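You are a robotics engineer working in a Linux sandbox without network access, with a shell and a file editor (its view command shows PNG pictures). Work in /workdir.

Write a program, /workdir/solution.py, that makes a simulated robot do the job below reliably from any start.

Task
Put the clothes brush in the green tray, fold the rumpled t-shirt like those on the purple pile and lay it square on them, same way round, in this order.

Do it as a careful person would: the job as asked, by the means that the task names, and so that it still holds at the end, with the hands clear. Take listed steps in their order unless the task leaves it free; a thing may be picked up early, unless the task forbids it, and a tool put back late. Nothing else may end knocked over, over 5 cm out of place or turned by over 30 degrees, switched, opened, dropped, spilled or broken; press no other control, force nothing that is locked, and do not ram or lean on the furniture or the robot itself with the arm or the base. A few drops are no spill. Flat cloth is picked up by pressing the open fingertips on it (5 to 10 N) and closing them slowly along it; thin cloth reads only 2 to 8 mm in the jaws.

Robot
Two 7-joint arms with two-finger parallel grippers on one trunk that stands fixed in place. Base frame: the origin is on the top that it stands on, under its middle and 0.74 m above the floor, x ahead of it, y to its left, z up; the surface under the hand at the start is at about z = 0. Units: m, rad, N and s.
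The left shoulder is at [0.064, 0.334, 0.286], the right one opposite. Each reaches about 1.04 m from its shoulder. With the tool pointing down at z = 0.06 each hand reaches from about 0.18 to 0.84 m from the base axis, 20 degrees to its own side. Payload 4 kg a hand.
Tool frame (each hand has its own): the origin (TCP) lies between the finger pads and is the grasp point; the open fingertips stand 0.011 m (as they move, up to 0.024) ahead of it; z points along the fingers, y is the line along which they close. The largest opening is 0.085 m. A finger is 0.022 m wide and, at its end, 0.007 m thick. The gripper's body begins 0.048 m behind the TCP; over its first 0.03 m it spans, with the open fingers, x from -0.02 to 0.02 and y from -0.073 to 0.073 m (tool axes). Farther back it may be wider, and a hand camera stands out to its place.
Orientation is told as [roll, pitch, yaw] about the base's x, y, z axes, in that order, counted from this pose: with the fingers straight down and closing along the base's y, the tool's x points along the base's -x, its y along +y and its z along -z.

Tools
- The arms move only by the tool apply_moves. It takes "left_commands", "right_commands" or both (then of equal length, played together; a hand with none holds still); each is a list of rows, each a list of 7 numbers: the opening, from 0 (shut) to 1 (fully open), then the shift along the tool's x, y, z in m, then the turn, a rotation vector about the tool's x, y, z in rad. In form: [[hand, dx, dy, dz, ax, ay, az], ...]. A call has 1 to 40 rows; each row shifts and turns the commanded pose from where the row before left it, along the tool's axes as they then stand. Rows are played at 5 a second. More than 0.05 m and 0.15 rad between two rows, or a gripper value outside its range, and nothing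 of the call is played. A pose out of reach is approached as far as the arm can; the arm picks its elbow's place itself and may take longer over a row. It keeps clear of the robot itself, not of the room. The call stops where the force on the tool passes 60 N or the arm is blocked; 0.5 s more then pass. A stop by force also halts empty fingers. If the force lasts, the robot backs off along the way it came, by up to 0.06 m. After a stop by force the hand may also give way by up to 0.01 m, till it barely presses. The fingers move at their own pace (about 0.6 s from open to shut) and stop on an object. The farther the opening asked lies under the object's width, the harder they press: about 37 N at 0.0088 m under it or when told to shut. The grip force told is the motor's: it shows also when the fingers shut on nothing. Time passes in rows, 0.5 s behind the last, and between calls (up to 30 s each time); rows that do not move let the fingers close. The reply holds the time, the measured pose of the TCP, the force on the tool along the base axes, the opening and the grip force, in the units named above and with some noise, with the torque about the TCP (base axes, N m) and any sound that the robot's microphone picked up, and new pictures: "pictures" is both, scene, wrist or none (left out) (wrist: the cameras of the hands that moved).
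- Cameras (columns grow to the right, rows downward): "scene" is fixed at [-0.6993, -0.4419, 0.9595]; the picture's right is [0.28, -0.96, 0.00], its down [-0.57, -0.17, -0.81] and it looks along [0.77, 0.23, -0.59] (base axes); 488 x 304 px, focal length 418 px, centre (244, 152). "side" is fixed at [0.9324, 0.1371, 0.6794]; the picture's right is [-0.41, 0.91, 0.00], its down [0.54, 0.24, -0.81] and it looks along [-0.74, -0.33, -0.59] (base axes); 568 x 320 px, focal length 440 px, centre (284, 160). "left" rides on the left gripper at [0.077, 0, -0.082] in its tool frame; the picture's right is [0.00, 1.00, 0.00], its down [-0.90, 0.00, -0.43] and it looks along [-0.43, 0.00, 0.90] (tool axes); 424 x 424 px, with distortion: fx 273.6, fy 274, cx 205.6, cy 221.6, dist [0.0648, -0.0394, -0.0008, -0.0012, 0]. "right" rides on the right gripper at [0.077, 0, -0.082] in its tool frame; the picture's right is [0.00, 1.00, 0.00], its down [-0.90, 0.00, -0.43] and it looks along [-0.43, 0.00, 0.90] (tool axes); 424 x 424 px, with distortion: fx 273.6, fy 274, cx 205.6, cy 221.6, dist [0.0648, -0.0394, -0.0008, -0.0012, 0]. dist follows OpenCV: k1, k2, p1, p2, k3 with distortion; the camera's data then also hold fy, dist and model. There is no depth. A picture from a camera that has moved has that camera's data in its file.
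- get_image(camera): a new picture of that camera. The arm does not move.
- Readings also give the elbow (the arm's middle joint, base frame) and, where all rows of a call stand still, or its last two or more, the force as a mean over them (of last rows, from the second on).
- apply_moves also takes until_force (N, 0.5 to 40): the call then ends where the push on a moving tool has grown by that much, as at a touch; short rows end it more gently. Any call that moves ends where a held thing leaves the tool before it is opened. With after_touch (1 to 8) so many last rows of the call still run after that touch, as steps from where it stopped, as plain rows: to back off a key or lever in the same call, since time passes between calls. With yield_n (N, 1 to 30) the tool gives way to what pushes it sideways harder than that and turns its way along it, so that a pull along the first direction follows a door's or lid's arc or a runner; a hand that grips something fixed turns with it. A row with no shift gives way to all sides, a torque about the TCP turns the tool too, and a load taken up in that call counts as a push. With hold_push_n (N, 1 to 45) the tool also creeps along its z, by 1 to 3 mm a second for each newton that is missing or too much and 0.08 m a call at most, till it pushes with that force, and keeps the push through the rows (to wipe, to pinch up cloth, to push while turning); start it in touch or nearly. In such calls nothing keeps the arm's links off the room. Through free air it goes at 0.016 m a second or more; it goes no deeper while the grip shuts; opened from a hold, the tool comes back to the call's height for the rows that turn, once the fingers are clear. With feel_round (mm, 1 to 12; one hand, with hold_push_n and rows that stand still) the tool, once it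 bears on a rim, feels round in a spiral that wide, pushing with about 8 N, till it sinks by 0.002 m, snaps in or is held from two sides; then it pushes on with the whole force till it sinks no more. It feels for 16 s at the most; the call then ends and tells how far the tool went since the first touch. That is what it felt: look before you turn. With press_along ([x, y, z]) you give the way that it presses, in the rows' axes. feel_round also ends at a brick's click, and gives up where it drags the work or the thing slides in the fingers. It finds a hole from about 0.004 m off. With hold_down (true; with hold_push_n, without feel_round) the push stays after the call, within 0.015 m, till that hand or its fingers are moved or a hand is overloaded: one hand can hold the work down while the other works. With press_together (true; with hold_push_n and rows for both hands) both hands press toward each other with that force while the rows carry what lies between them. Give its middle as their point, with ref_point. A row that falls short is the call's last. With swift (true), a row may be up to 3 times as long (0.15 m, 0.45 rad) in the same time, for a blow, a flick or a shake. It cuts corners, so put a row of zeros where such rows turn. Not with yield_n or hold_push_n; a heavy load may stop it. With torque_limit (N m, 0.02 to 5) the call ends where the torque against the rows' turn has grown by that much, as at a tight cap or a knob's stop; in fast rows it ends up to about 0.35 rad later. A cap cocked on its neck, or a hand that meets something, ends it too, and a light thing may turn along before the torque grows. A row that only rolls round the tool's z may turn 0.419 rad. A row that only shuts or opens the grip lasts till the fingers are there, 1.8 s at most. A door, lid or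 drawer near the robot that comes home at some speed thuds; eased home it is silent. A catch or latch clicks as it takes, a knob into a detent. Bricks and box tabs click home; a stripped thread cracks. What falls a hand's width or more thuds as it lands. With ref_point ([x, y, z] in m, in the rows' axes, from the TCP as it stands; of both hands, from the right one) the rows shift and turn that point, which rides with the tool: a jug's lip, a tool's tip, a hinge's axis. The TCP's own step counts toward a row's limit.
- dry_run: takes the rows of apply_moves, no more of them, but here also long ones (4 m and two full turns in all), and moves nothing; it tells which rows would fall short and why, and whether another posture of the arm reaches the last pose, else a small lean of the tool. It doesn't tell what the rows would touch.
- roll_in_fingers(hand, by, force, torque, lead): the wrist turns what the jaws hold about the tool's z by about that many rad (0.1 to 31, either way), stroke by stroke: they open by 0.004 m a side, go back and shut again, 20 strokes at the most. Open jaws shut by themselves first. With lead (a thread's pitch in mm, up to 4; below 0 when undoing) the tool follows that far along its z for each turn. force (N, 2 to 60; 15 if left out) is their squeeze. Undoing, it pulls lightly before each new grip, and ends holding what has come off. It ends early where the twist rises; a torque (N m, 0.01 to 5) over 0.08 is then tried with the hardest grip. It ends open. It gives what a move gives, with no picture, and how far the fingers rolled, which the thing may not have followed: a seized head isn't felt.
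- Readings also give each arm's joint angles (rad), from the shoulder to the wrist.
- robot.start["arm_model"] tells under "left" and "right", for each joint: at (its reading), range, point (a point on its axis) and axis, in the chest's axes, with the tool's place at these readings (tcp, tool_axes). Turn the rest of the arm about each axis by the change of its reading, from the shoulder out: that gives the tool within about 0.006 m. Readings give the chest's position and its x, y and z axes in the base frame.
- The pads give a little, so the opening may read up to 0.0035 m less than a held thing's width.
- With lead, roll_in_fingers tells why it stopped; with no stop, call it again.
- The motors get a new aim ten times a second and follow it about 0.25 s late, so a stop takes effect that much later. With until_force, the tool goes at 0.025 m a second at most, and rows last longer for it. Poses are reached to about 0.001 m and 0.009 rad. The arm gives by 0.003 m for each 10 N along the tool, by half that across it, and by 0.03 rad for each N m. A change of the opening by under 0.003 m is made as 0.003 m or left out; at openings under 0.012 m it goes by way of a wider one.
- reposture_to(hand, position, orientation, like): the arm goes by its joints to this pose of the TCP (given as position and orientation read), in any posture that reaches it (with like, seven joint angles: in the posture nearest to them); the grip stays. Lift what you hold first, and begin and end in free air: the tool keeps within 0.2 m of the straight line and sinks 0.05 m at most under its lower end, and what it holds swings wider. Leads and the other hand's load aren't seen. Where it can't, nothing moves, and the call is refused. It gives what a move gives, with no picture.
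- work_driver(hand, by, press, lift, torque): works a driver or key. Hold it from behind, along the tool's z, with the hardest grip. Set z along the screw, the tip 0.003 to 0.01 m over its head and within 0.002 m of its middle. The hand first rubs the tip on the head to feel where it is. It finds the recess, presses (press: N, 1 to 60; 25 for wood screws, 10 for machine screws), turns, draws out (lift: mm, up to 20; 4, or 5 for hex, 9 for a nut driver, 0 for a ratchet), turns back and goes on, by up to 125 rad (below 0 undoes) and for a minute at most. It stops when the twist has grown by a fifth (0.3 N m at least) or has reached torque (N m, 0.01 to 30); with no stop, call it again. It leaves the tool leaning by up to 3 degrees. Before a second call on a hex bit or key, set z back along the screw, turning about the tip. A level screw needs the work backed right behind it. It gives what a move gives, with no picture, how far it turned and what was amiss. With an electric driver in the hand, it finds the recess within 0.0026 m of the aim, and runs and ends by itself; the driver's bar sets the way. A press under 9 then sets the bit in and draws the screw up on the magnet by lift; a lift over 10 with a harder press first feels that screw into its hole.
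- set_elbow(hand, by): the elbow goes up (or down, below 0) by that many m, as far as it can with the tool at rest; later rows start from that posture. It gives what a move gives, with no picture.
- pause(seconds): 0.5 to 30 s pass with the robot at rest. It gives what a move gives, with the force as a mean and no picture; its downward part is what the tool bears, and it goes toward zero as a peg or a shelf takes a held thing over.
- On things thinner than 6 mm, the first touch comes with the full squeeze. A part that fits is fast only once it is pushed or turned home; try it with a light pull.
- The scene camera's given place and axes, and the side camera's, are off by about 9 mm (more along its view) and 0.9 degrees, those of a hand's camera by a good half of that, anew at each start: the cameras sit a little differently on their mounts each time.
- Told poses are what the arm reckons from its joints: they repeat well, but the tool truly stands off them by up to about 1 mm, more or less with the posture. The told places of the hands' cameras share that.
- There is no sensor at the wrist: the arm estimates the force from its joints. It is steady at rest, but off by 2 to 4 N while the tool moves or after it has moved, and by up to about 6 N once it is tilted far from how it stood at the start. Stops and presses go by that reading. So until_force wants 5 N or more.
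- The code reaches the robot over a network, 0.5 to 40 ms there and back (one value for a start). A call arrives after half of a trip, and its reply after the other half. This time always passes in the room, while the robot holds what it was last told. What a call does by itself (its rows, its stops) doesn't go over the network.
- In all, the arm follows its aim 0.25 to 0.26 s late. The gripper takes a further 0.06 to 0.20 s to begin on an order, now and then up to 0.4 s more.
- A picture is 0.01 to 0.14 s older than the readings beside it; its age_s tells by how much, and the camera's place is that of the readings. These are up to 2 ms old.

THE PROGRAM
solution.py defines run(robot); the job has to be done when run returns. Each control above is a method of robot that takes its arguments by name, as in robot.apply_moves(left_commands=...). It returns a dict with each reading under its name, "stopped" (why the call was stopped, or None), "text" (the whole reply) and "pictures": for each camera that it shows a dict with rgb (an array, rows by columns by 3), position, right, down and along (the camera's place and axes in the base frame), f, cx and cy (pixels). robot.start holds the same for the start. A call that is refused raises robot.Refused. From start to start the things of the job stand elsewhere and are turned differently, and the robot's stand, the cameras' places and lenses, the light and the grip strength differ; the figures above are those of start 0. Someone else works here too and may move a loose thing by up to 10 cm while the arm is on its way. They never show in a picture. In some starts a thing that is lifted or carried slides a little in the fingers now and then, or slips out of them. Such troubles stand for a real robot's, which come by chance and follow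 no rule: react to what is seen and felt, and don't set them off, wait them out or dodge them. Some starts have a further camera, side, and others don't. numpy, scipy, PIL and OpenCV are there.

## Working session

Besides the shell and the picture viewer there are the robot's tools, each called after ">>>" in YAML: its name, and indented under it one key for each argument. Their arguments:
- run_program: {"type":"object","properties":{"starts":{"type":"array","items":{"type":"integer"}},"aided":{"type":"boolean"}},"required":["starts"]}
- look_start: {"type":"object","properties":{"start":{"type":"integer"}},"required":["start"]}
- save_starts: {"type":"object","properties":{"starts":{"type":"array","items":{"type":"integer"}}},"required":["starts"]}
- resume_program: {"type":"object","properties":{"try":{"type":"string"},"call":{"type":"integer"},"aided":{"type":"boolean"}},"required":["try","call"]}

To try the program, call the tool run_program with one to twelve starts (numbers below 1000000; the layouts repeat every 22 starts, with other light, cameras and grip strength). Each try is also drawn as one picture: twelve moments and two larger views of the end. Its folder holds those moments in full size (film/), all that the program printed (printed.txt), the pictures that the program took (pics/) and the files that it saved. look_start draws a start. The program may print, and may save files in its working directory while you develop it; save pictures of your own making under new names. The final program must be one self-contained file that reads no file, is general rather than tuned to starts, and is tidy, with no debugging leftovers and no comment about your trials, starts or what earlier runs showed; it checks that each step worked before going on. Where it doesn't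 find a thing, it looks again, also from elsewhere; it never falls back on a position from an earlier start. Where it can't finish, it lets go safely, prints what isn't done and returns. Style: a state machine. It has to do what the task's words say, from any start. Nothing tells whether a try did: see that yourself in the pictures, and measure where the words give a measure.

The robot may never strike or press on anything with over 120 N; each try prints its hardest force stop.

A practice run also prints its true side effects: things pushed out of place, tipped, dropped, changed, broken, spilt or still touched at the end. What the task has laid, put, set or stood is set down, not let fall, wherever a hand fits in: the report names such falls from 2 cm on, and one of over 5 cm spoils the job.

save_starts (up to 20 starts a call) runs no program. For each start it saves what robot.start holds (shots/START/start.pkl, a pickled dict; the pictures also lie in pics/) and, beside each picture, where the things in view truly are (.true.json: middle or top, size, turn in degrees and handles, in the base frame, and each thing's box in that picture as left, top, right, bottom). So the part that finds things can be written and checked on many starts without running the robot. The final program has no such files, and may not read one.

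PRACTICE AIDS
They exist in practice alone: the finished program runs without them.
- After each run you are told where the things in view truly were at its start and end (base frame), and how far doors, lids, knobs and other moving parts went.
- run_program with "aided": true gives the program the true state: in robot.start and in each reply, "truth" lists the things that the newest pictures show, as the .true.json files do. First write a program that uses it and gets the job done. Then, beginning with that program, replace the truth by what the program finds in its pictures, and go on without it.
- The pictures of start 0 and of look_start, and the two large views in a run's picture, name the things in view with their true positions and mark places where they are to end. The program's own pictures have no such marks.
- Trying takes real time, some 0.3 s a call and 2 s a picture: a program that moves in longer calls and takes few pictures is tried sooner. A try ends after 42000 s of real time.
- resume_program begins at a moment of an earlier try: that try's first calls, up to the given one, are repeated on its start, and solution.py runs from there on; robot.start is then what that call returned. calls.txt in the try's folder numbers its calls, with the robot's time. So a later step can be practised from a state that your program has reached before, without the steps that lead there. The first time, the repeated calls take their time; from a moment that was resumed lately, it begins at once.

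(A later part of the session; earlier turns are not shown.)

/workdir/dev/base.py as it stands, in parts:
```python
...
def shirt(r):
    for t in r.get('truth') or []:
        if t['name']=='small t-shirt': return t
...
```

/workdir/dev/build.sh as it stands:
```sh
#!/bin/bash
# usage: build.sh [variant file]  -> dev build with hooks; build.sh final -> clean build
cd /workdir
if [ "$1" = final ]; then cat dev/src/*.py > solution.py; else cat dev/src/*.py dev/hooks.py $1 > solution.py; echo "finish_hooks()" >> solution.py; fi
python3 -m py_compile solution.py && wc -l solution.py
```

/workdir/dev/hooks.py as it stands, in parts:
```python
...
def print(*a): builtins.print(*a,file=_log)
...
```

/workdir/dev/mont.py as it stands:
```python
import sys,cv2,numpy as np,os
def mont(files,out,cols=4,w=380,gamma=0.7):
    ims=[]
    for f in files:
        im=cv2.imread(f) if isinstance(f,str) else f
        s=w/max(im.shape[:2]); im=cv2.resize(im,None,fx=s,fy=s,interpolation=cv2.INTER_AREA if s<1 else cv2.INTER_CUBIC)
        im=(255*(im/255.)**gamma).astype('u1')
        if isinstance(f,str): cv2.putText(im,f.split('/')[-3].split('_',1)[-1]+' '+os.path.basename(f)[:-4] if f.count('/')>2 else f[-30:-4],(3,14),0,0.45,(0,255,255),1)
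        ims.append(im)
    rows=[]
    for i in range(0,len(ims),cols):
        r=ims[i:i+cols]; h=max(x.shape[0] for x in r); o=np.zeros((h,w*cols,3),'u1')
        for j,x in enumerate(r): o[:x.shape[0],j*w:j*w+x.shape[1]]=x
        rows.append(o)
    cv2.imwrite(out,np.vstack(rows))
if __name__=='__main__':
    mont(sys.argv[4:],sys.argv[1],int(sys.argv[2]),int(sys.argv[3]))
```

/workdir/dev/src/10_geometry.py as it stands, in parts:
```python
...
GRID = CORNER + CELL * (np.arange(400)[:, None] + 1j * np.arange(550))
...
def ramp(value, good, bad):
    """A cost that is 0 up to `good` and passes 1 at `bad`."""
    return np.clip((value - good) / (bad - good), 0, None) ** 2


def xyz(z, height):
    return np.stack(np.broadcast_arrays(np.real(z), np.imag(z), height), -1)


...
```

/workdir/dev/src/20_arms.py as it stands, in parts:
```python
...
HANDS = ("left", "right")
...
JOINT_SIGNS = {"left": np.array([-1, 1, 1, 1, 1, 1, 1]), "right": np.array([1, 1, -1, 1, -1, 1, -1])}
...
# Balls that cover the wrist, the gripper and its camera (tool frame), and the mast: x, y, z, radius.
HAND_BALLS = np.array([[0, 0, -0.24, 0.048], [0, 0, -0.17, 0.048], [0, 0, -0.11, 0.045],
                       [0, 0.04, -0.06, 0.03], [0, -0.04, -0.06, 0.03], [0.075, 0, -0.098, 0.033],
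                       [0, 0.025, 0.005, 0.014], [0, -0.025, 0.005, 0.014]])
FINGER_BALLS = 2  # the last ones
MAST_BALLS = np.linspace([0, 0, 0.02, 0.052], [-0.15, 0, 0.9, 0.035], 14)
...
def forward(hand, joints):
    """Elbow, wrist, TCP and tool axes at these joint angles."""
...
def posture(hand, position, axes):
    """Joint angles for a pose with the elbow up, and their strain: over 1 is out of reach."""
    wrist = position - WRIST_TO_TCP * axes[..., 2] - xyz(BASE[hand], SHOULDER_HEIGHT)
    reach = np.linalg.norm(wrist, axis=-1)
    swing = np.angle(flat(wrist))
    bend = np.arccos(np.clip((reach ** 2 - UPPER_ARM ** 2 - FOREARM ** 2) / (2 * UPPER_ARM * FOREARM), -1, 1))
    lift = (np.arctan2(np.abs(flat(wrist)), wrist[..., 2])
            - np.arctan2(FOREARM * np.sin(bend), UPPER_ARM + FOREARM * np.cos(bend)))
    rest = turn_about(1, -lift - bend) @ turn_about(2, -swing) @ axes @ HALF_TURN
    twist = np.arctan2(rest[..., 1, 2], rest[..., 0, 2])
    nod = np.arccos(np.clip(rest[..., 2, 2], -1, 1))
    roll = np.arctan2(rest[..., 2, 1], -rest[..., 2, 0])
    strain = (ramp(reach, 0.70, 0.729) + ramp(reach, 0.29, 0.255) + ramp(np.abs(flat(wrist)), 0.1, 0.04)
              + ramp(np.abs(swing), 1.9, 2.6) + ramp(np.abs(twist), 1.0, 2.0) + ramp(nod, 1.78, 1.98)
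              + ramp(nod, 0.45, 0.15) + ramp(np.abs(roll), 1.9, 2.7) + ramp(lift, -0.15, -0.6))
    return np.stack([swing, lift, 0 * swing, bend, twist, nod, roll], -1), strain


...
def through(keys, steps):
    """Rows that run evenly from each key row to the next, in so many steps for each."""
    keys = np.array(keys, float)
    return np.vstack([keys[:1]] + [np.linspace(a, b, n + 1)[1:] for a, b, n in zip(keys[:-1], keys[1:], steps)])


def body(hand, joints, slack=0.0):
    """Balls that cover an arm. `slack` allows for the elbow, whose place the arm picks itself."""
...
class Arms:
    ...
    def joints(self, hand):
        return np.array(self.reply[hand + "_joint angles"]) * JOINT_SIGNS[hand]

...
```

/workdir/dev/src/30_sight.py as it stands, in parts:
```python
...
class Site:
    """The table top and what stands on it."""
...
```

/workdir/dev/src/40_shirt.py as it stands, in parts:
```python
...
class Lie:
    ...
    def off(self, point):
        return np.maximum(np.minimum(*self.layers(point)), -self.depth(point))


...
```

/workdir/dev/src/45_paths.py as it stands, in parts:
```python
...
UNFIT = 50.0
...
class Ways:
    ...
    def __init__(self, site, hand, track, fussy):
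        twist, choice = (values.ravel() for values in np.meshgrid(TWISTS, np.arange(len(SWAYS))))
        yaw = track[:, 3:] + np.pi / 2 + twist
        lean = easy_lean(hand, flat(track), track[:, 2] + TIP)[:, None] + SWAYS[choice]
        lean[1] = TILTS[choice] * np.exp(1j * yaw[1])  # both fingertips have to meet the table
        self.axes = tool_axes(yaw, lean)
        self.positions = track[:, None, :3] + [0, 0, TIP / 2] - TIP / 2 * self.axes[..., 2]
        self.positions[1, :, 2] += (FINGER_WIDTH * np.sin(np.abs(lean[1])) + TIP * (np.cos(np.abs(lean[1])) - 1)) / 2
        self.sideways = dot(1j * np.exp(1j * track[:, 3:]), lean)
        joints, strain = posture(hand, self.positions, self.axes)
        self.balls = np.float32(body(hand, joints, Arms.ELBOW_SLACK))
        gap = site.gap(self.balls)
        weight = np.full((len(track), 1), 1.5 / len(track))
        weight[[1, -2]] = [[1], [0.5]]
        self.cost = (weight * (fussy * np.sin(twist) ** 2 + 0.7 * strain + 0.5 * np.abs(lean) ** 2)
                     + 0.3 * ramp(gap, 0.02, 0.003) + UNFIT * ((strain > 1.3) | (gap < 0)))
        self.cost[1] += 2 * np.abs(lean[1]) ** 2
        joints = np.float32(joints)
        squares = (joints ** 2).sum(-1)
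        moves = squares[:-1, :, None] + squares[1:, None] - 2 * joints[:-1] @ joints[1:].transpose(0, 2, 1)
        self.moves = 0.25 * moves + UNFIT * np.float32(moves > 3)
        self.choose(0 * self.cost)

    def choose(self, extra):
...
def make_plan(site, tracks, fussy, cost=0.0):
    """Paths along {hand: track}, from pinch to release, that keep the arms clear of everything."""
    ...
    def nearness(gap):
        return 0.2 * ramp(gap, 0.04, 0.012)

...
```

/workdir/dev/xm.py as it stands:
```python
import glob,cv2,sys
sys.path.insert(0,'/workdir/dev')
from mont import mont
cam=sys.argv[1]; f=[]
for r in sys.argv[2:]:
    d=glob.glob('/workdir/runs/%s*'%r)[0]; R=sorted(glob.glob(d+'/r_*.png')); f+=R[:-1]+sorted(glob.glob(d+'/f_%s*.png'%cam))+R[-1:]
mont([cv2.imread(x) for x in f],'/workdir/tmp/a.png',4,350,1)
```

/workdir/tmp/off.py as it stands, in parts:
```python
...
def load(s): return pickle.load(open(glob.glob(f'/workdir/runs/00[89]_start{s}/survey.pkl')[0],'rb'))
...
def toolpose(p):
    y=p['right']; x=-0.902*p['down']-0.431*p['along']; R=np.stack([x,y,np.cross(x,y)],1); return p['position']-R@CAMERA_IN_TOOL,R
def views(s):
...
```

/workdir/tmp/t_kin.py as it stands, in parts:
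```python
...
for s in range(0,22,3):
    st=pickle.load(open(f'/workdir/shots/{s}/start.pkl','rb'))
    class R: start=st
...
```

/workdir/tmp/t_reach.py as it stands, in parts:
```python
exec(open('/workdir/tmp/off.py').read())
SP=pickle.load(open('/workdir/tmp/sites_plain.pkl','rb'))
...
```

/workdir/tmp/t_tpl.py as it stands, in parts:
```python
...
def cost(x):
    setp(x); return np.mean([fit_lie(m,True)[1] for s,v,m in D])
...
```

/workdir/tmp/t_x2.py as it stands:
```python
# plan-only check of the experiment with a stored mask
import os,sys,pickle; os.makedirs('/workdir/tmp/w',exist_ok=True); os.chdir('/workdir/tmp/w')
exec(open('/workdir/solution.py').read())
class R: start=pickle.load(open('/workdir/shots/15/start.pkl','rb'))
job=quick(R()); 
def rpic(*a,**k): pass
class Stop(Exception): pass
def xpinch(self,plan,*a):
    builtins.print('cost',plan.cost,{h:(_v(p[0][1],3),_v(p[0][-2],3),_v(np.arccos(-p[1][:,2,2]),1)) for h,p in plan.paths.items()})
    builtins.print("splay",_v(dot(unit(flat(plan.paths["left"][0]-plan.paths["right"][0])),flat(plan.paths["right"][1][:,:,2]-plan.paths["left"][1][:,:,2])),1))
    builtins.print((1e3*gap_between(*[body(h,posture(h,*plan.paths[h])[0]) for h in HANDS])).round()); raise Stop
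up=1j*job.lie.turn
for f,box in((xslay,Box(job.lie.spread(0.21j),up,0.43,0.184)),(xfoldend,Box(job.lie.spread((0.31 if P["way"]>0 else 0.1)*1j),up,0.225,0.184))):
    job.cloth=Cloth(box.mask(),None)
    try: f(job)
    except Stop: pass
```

View /workdir/tmp/a.png

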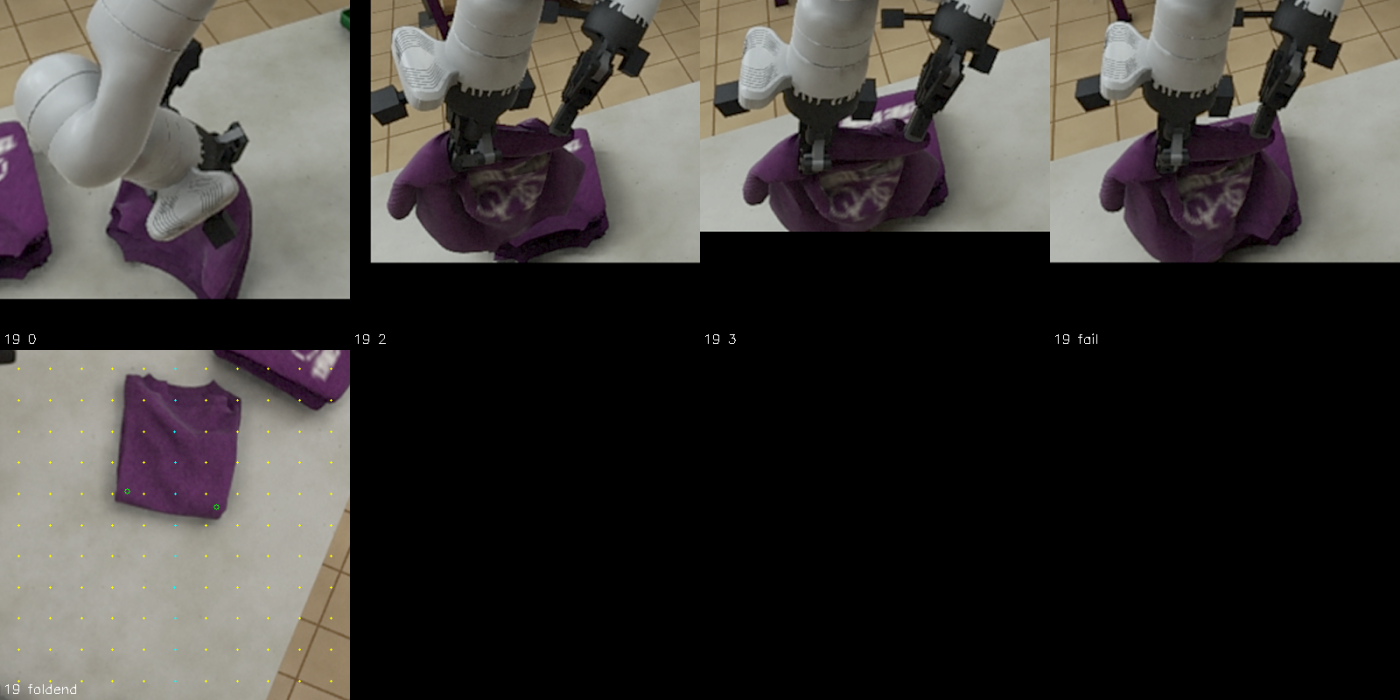

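```bash
cd /workdir; python3 - <<'E'
p='dev/src/45_paths.py'; s=open(p).read()
s=s.replace('''        self.moves = 0.25 * moves + UNFIT * np.float32(moves > 3)
''','''        self.moves = 0.25 * moves + UNFIT * np.float32(moves > 3)
        self.moves += 0.8 * fussy * np.abs(np.angle(np.exp(1j * (twist[:, None] - twist))))
''')
open(p,'w').write(s)
E
sed -i 's/^    builtins.print("splay"/    builtins.print("turns",{h:_v(angles_between(p[1][1:],p[1][:-1]),1) for h,p in plan.paths.items()})\n    builtins.print("splay"/' tmp/t_x2.py
dev/build.sh dev/v13.py;  python3 tmp/t_x2.py | tail -5
```

```text
1831 solution.py
cost 4.754679719770641 {'left': ('[0.341 0.222 0.024]', '[0.798 0.355 0.104]', '[0.0 0.2 0.4 0.7 0.7 0.7 0.4 0.2 0.2 0.4 0.4 0.5 0.4 0.4 0.4 0.5 0.5 0.3 0.3 0.5]'), 'right': ('[0.478 0.165 0.024]', '[0.681 0.259 0.101]', '[0.2 0.3 0.2 0.3 0.5 0.7 0.7 0.8 0.7 0.8 1.1 1.3 1.2 1.1 1.0 1.0 0.9 0.9 0.9 1.0]')}
turns {'left': '[0.2 0.5 0.3 0.0 0.0 0.4 0.5 0.4 0.4 0.4 0.3 0.1 0.0 0.0 0.0 0.0 0.2 0.0 0.2]', 'right': '[0.1 0.2 0.3 0.2 0.3 0.4 0.4 0.4 0.5 0.5 0.4 0.1 0.1 0.1 0.1 0.0 0.0 0.0 0.3]'}
splay [0.2 0.1 0.2 0.1 0.1 -0.1 0.1 0.2 0.3 0.4 0.5 0.4 0.4 0.4 0.3 0.3 0.2 0.4 0.3 0.1]
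[88. 11. 14. 26. 33. 31. 37. 26. 24. 24. 27. 21. 29. 27. 26. 21. 17. 34.
 33. 74.]
```

```bash
cd /workdir; cat > tmp/t_balls.py <<'E'
exec(open('/workdir/tmp/off.py').read())
ims=[]
for s in (0,4,2,1,3,15):
  st=pickle.load(open(f'/workdir/shots/{s}/start.pkl','rb'))
  for cam in('scene','side'):
    if cam not in st['pictures']: continue
    p=st['pictures'][cam]; A=np.array([p['right'],p['down'],p['along']])
    for h in HANDS:
        q=np.array(st[h+'_joint angles'])*JOINT_SIGNS[h]; B=body(h,q)[-10:]; tcp=forward(h,q)[2]
        o=A@(tcp+[0,0,0.13]-p['position']); u,v=o[:2]/o[2]*p['f']+[p['cx'],p['cy']]; H,W=p['rgb'].shape[:2]
        if not(30<u<W-30 and 30<v<H-30): continue
        k=0.4*p['f']/o[2]/380; im=cv2.warpAffine(p['rgb'][:,:,::-1],np.array([[k,0,u-190*k],[0,k,v-190*k]]),(380,380),flags=cv2.INTER_CUBIC|cv2.WARP_INVERSE_MAP); im=(255*(im/255.)**0.6).astype('u1')
        for b in B:
            c=A@(b[:3]-p['position']); x,y=c[:2]/c[2]*p['f']+[p['cx'],p['cy']]; cv2.circle(im,(int((x-u)/k+190),int((y-v)/k+190)),int(b[3]*p['f']/c[2]/k),(0,255,0),1)
        cv2.putText(im,f'{s} {cam} {h}',(3,372),0,0.5,(255,255,255),1); ims.append(im)
print(len(ims)); mont(ims[:8],'/workdir/tmp/a.png',4,380,1)
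E
python3 tmp/t_balls.py
```

```text
16
```

View /workdir/tmp/a.png

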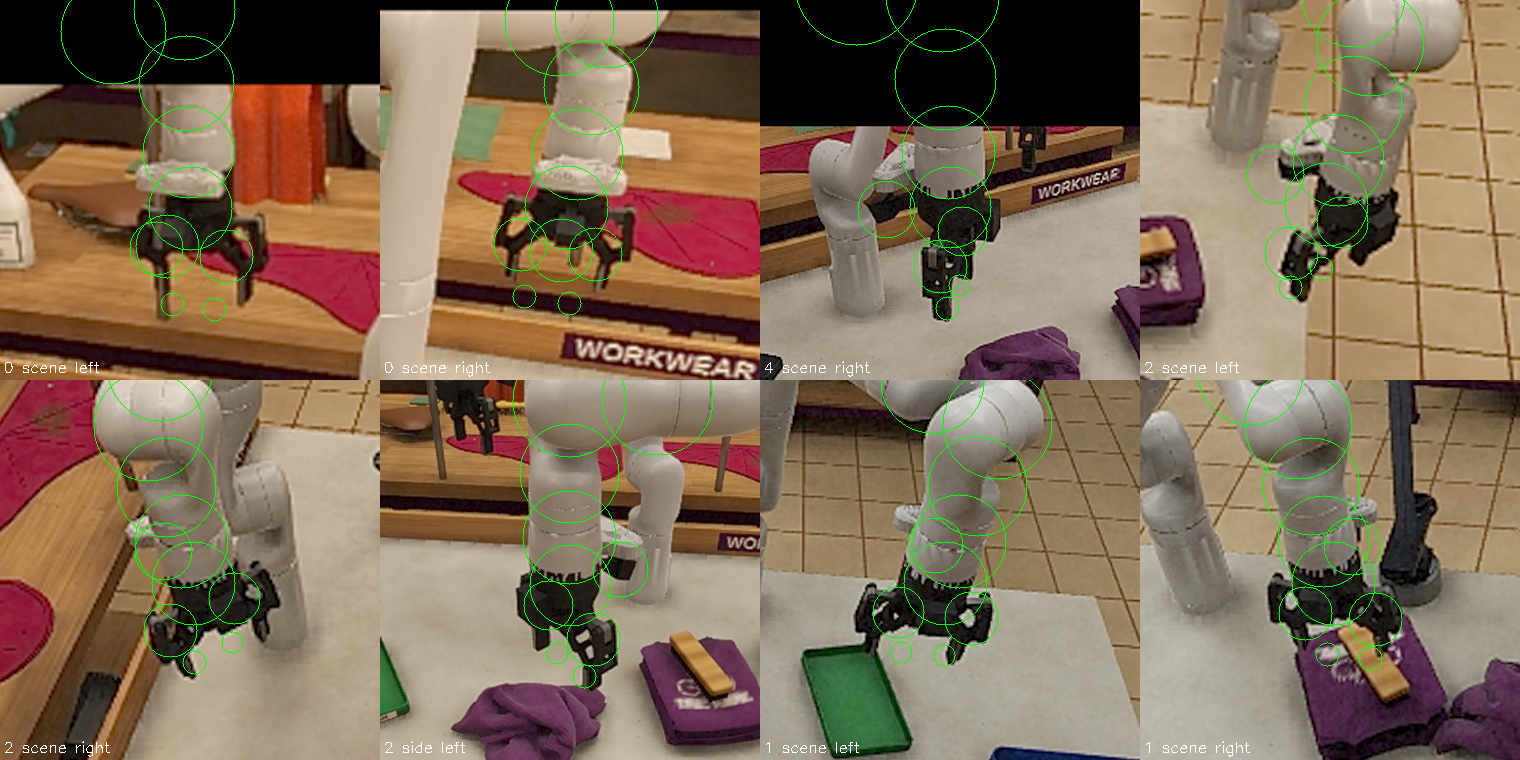

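```bash
cd /workdir; python3 - <<'E'
p='dev/src/20_arms.py'; s=open(p).read()
a=s.index('HAND_BALLS = '); b=s.index('FINGER_BALLS = ')
s=s[:a]+'''HAND_BALLS = np.array([[0, 0, -0.24, 0.048], [0, 0, -0.17, 0.045], [-0.01, 0, -0.11, 0.046],
                       [0.055, 0.022, -0.155, 0.025], [0.055, -0.022, -0.155, 0.025], [0.08, 0, -0.095, 0.027],
                       [0, 0.04, -0.06, 0.03], [0, -0.04, -0.06, 0.03],
                       [0, 0.025, 0.005, 0.014], [0, -0.025, 0.005, 0.014]])
'''+s[b:]
s=s.replace("ramp(np.abs(roll), 1.9, 2.7)","ramp(np.abs(roll), 2.1, 2.8)")
open(p,'w').write(s)
p='dev/src/45_paths.py'; s=open(p).read()
s=s.replace("self.cost[1] += 2 * np.abs(lean[1]) ** 2","self.cost[1] += 1.5 * np.abs(lean[1]) ** 2")
s=s.replace("return 0.2 * ramp(gap, 0.04, 0.012)","return 0.15 * ramp(gap, 0.04, 0.015) + 2 * ramp(gap, 0.018, 0.008)")
open(p,'w').write(s)
E
dev/build.sh dev/v13.py;  python3 tmp/t_x2.py | tail -5
```

```text
1832 solution.py
cost 5.896909886512242 {'left': ('[0.339 0.223 0.023]', '[0.797 0.359 0.104]', '[0.2 0.1 0.2 0.4 0.4 0.4 0.4 0.2 0.2 0.4 0.4 0.5 0.4 0.5 0.2 0.3 0.3 0.3 0.3 0.5]'), 'right': ('[0.478 0.165 0.024]', '[0.680 0.262 0.103]', '[0.2 0.2 0.2 0.2 0.4 0.5 0.6 0.6 0.7 0.7 0.8 1.0 0.9 0.8 0.7 0.7 0.6 0.6 0.6 0.5]')}
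turns {'left': '[0.1 0.3 0.3 0.0 0.0 0.3 0.4 0.4 0.4 0.3 0.4 0.1 0.0 0.2 0.0 0.2 0.0 0.0 0.2]', 'right': '[0.1 0.1 0.1 0.2 0.3 0.3 0.4 0.4 0.4 0.4 0.4 0.1 0.1 0.1 0.1 0.0 0.0 0.0 0.1]'}
splay [0.3 0.3 0.3 0.4 0.4 0.2 0.5 0.5 0.4 0.4 0.4 0.3 0.4 0.3 0.5 0.4 0.5 0.5 0.4 0.2]
[100.  20.  18.  41.  48.  31.  56.  44.  36.  39.  49.  48.  47.  35.
  49.  37.  52.  51.  50.  99.]
```

>>> resume_program:
  try: "015_start81"
  call: 177

```text
start 81: the program ran to its end; ended at 403 s after 35 calls; force stops 0; side effects: none; picture: runs/020_start81/film.png
truly, at the start (base frame, m): clothes brush middle [0.678, 0.387, 0.079], turned 50.0 degrees; green tray top [0.209, -0.172, 0.004], turned 51.0 degrees; small t-shirt middle [0.348, 0.197, 0.026], its own corners (two of the hem, then the upper outer ends) [[0.342, 0.215, 0.001], [0.316, 0.154, 0.001], [0.299, 0.115, 0.005], [0.368, 0.294, 0.001]], the middle of its top edge [0.255, 0.129, 0.001], 24% lying open; folded school t-shirt middle [0.687, 0.389, 0.052], turned 38.0 degrees; folded school t-shirt middle [0.694, 0.399, 0.031], turned 39.0 degrees; green tray middle [0.209, -0.172, 0.013], turned 51.0 degrees; folded school t-shirt middle [0.688, 0.401, 0.01], turned 36.0 degrees
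truly, at the end (base frame, m): clothes brush middle [0.212, -0.171, 0.021], turned 51.0 degrees; green tray top [0.209, -0.172, 0.004], turned 51.0 degrees; small t-shirt middle [0.717, 0.381, 0.074], its own corners (two of the hem, then the upper outer ends) [[0.617, 0.397, 0.068], [0.754, 0.484, 0.006], [0.683, 0.426, 0.069], [0.732, 0.435, 0.074]], the middle of its top edge [0.656, 0.486, 0.064], 29% lying open; folded school t-shirt middle [0.688, 0.389, 0.052], turned 38.0 degrees; folded school t-shirt middle [0.694, 0.399, 0.031], turned 39.0 degrees; folded school t-shirt middle [0.688, 0.401, 0.01], turned 36.0 degrees
```

```bash
cd /workdir; cut -c1-170 runs/020*/log.txt | grep -v repost; python3 dev/xm.py side 020
```

```text
  pile (0.684,0.386) 128 tray (0.212,-0.170)
   t349.4 +0.7 r0 n1 l [0.313 0.208 0.559] F[5 -0 2] w85.0 dq[0.0 -0.0 -0.0]  
shirt area 0.0376 box 0.216 x 0.190 print 0.0000 views 1 (0.453,0.293)
  cost 3.88 {'left': ('[0.350 0.260 0.023]', '[0.792 0.363 0.104]', '[0.2 0.1 0.2 0.4 0.4 0.4 0.2 0.2 0.2 0.4 0.4 0.5 0.4 0.4 0.2 0.3 0.3 0.3 0.3 0.5]'), 'right': ('[0.47
   t365.5 +1.6 r1 n1 l [0.318 0.281 0.132] F[3 3 4] w43.7 dq[-0.0 0.0 -0.0] r [0.506 0.160 0.132] F[0 -1 2] w44.1 dq[-0.0 0.0 -0.0]  
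   t366.8 +1.3 r4 n3 l [0.350 0.259 0.052] F[0 1 4] w43.7 dq[-0.1 0.1 -0.2] r [0.475 0.180 0.055] F[-0 1 0] w44.1 dq[-0.0 0.1 -0.1]  
   t367.9 +1.1 r10 n3 l [0.353 0.261 0.027] F[1 3 12] w45.6 dq[-0.0 0.0 -0.2] r [0.476 0.181 0.028] F[0 -1 7] w44.5 dq[-0.0 0.1 -0.1]  
   t375.1 +7.2 r79 n5 l [0.355 0.260 0.031] F[5 2 16] w8.2 dq[-0.0 0.1 -0.2] r [0.477 0.182 0.031] F[-1 1 7] w8.6 dq[-0.0 0.1 -0.1]  
   t376.8 +1.7 r22 n6 l [0.381 0.312 0.135] F[1 2 2] w7.4 dq[0.3 -0.4 0.2] r [0.498 0.231 0.136] F[-2 0 -1] w7.4 dq[-0.0 0.0 -0.0]  
   t382.9 +6.1 r68 n27 l [0.648 0.537 0.303] F[2 0 0] w7.0 dq[0.4 -0.6 0.4] r [0.536 0.453 0.300] F[-1 -0 0] w7.0 dq[0.1 -0.4 0.5]  
   t384.3 +1.4 r13 n3 l [0.648 0.536 0.233] F[4 0 2] w7.0 dq[0.3 -0.6 0.5] r [0.536 0.453 0.231] F[-2 2 1] w7.0 dq[0.1 -0.4 0.5]  
   t386.1 +1.8 r20 n2 l [0.681 0.494 0.229] F[4 0 1] w7.0 dq[0.3 -0.5 0.5] r [0.570 0.410 0.226] F[-2 2 0] w7.0 dq[0.1 -0.4 0.5]  
   t388.8 +2.7 r35 n7 l [0.761 0.397 0.111] F[3 3 1] w7.0 dq[0.2 -0.6 0.6] r [0.647 0.313 0.109] F[-2 2 1] w7.0 dq[0.1 -0.4 0.5]  
   t389.8 +1.0 r14 n2 l [0.791 0.363 0.104] F[3 2 4] w7.0 dq[0.2 -0.6 0.6] r [0.671 0.275 0.103] F[-1 1 2] w7.0 dq[0.1 -0.4 0.5]  
   t391.7 +1.9 r23 n1 l [0.792 0.363 0.104] F[2 1 1] w24.6 dq[0.2 -0.6 0.6] r [0.672 0.275 0.103] F[-1 2 1] w24.6 dq[0.1 -0.4 0.5]  
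   t393.1 +1.4 r12 n4 l [0.820 0.385 0.213] F[3 0 -1] w24.6 dq[0.2 -0.6 0.6] r [0.641 0.254 0.213] F[-2 1 -0] w24.6 dq[0.1 -0.4 0.4]  
   t403.4 +1.3 r1 n1 l [0.544 0.379 0.399] F[2 -0 1] w85.0 dq[0.0 -0.0 0.0]  
```

View /workdir/tmp/a.png

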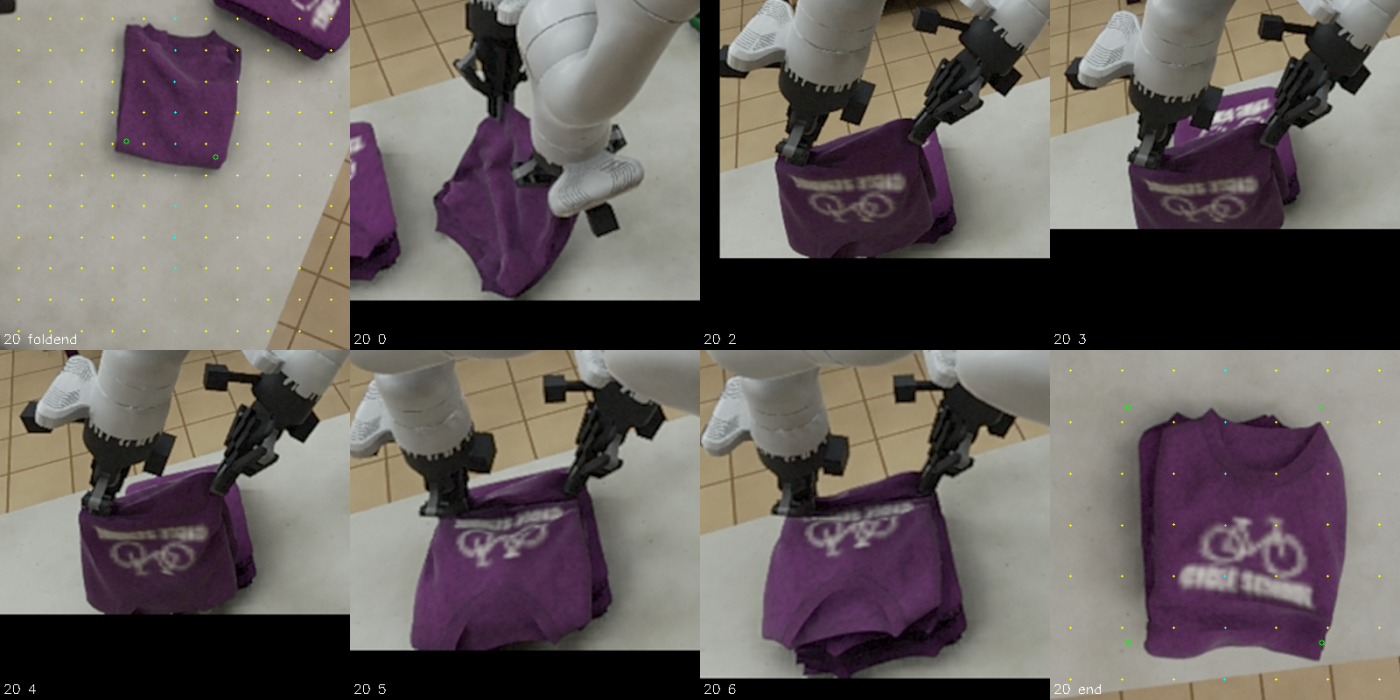

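```bash
cd /workdir
python3 - <<'E'
import glob,cv2,sys
sys.path.insert(0,'/workdir/dev')
from mont import mont
import numpy as np
ims=[]
for s in (70,74,75,76,80,82,84,87):
    f=sorted(glob.glob(f'/workdir/runs/010_start{s}/d_*.png'))[:9]; ims+=[cv2.imread(x) for x in f]+[np.zeros((360,360,3),'u1')]*(9-len(f))
mont(ims,'/workdir/tmp/a.png',9,200,0.6)
E
```

```text
(no output)
```

View /workdir/tmp/a.png

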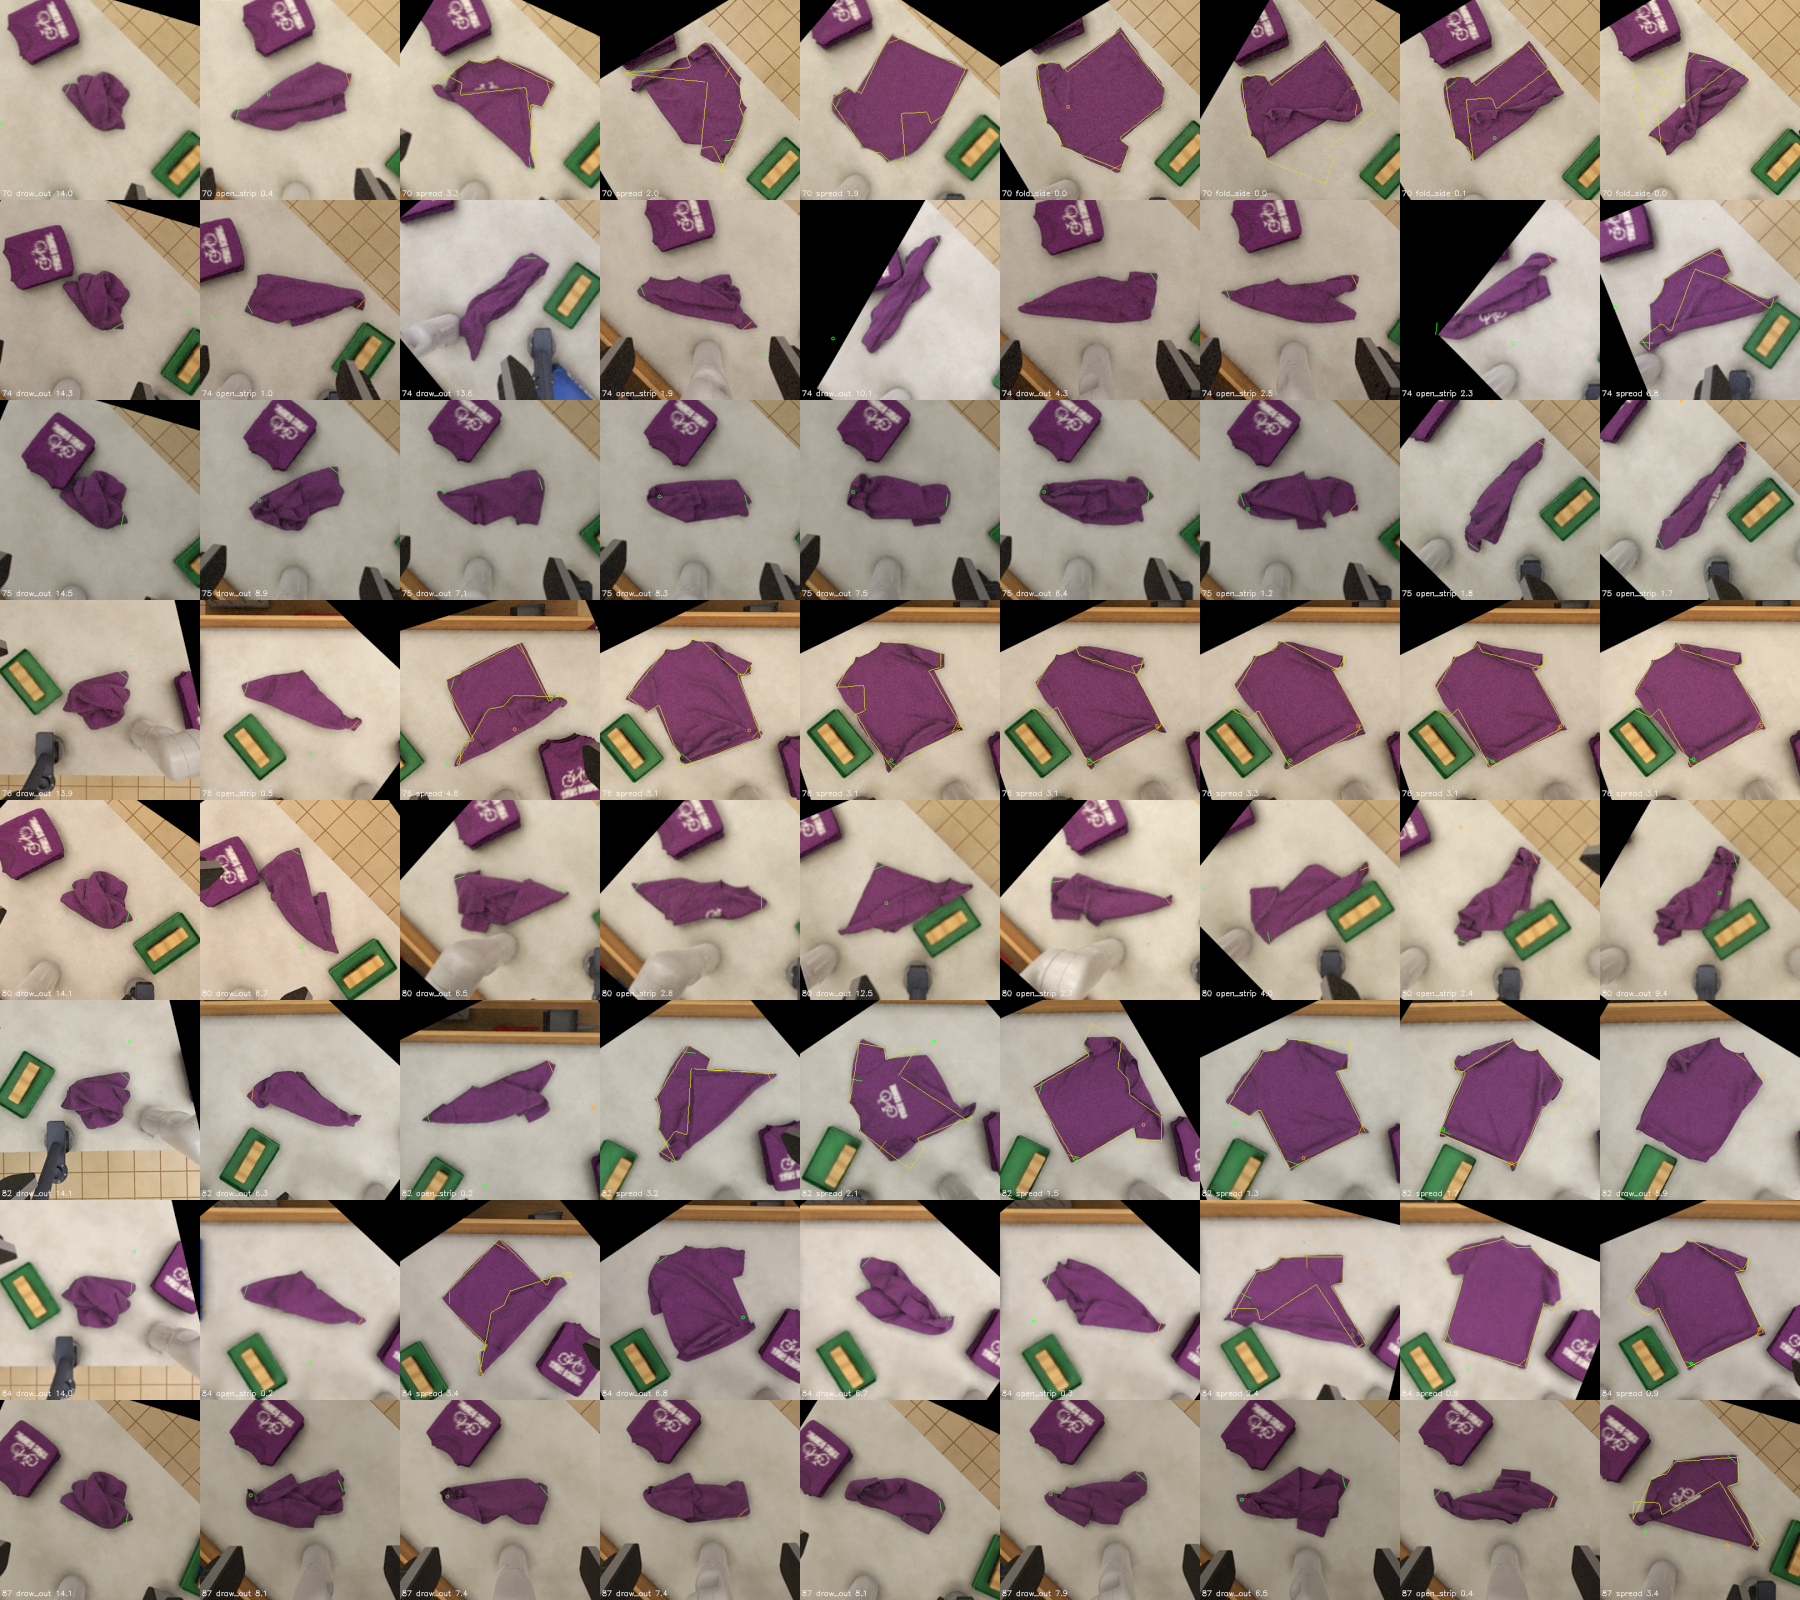

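```bash
cd /workdir; cat > tmp/t_close.py <<'E'
exec(open('/workdir/tmp/off.py').read())
site=Site(); site.obstacles=[(np.full(GRID.shape,9.),0.13)]
R=[]
for x in (0.15,0.25,0.35,0.45,0.55,0.65,0.75):
  for y in (0,0.12,0.24,0.36,0.48,0.6):
    c=complex(x,y); row=[]
    for a in np.arange(12)*np.pi/6:
        tr={h:through([[*xyz(c+sg*0.07*np.exp(1j*a),z),a+np.pi/2] for z in(0.002,0.28)],[3]) for h,sg in zip(HANDS,(1,-1))}
        tr={h:np.vstack([t,t[1:2]]) for h,t in tr.items()}
        k=make_plan(site,tr,4.0).cost; row.append(k); R.append((c,a,k))
    print('%.2f %.2f'%(x,y),' '.join('%4.1f'%k if k<UNFIT else '  --' for k in row),flush=True)
pickle.dump(R,open('/workdir/tmp/close.pkl','wb'))
E
time python3 tmp/t_close.py
```

```text
0.15 0.00   --  2.5  3.1  8.5  3.5  2.8   --  3.3  6.5  8.5  6.2  3.3
0.15 0.12  0.7  1.4  3.5 10.0  9.4  5.0  8.2  2.9  5.3   -- 14.5  0.9
0.15 0.24  7.3  1.7  3.4   --   --   --   --  9.7  6.1   --   --   --
0.15 0.36   --   --   --  3.6  9.6   --   --   --   --   --   --   --
0.15 0.48   --   --   --  6.5  1.3  3.3 10.8   --   --   --   --   --
0.15 0.60   --   --  8.0  3.3  2.7  8.4   --   --   --   --   --   --
0.25 0.00  0.9  1.3  1.6  3.8  4.9  1.3  0.6  0.7  5.1 11.9  7.9  0.7
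0.25 0.12  0.5  1.0  1.4  4.0  2.9  2.8  3.8  1.2  5.5 11.9  8.4  0.8
0.25 0.24  0.9  1.0  1.2  2.7  7.5 10.7  5.3  3.4  5.0   --   --  6.0
0.25 0.36 10.6  2.6  1.0  1.1  2.4  5.6   --   --   --   --   --  7.1
0.25 0.48  7.7  8.3  2.2  0.8  1.3  5.9 10.5 20.8   --   --   --  6.9
0.25 0.60   -- 11.5  3.8  1.7  3.4   --   --   --   --   --   --   --
0.35 0.00  0.5  1.1  1.2  0.8  2.0  1.4  0.5  0.8  5.7 11.7  5.6  0.8
0.35 0.12  0.4  0.9  1.0  1.4  1.7  1.9  1.3  1.3  8.4   --  8.2  1.0
0.35 0.24  0.6  0.8  0.9  1.0  1.6  2.4  4.1  6.2  7.1   --  6.2  1.1
0.35 0.36  2.0  0.9  0.8  0.9  1.3  2.8 12.1 21.0   --   --  3.6  2.5
0.35 0.48  9.1  4.6  0.7  0.8  1.9  7.6 10.9 17.7   --   --  6.2  7.8
0.35 0.60   --  6.5  2.0  2.3  8.6   --   --   --   --   --   --   --
0.45 0.00  0.5  1.0  1.0  0.4  1.1  1.7  0.5  1.9  5.6  8.4  5.8  3.1
0.45 0.12  0.6  0.7  0.9  0.8  0.7  2.4  0.9  2.4 10.3  9.8  2.6  2.0
0.45 0.24  0.4  0.7  0.8  0.8  0.6  1.6  3.6  5.5  7.9   --  2.5  1.5
0.45 0.36  1.7  0.6  0.6  0.7  1.0  5.7  9.8   --   --  5.5  4.3  4.7
0.45 0.48  6.0  1.6  0.8  1.1  3.3  9.9   --   --   --   --   --  9.9
0.45 0.60   --   --   --   --   --   --   --   --   --   --   --   --
0.55 0.00  0.8  0.9  0.8  0.4  0.7  1.1  0.9  2.6 11.0 15.5  9.2  4.9
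0.55 0.12  0.7  0.7  0.8  0.4  0.4  1.8  1.1  5.1   --   --  3.1  1.7
0.55 0.24  0.7  0.7  0.7  0.7  0.8  3.0  6.3  4.9 10.9  8.4  6.2  2.1
0.55 0.36  2.2  0.6  0.5  0.7  2.8  6.6  7.5  8.2  9.0  7.1  5.3  7.2
0.55 0.48  7.7  2.1  1.3  2.5  7.9   --   --   --   --   --   --   --
0.55 0.60   --   --   --   --   --   --   --   --   --   --   --   --
0.65 0.00  1.3  1.6  0.7  0.3  0.6  1.7  1.4  3.2  8.2 14.3  7.0  3.6
0.65 0.12  0.8  1.0  0.7  0.3  1.7  3.3  2.7  5.5   --   --  5.7  2.3
0.65 0.24  1.0  0.7  0.6  0.6  4.1  5.2  7.8  6.8   -- 10.5 10.4  4.1
0.65 0.36  2.7  0.9  0.9  2.2  7.3 10.7   --   --   --   --   -- 10.1
0.65 0.48   --   --   --   --   --   --   --   --   --   --   --   --
0.65 0.60   --   --   --   --   --   --   --   --   --   --   --   --
0.75 0.00  4.8  7.4  4.5  1.0  2.9  3.5  3.9  6.1 17.9   --   --  6.4
0.75 0.12  2.3  2.5  2.1  1.5  5.5  5.2  7.2  5.8   --   -- 11.3  4.0
0.75 0.24  1.9  1.4  1.1  2.3  7.9  9.0   --   --   --   -- 11.1  6.3
0.75 0.36  8.8  2.1  2.1  8.5   --   --   --   --   --   --   --   --
0.75 0.48   --   --   --   --   --   --   --   --   --   --   --   --
0.75 0.60   --   --   --   --   --   --   --   --   --   --   --   --
real	0m44.580s
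user	1m21.738s
sys	0m6.241s
```

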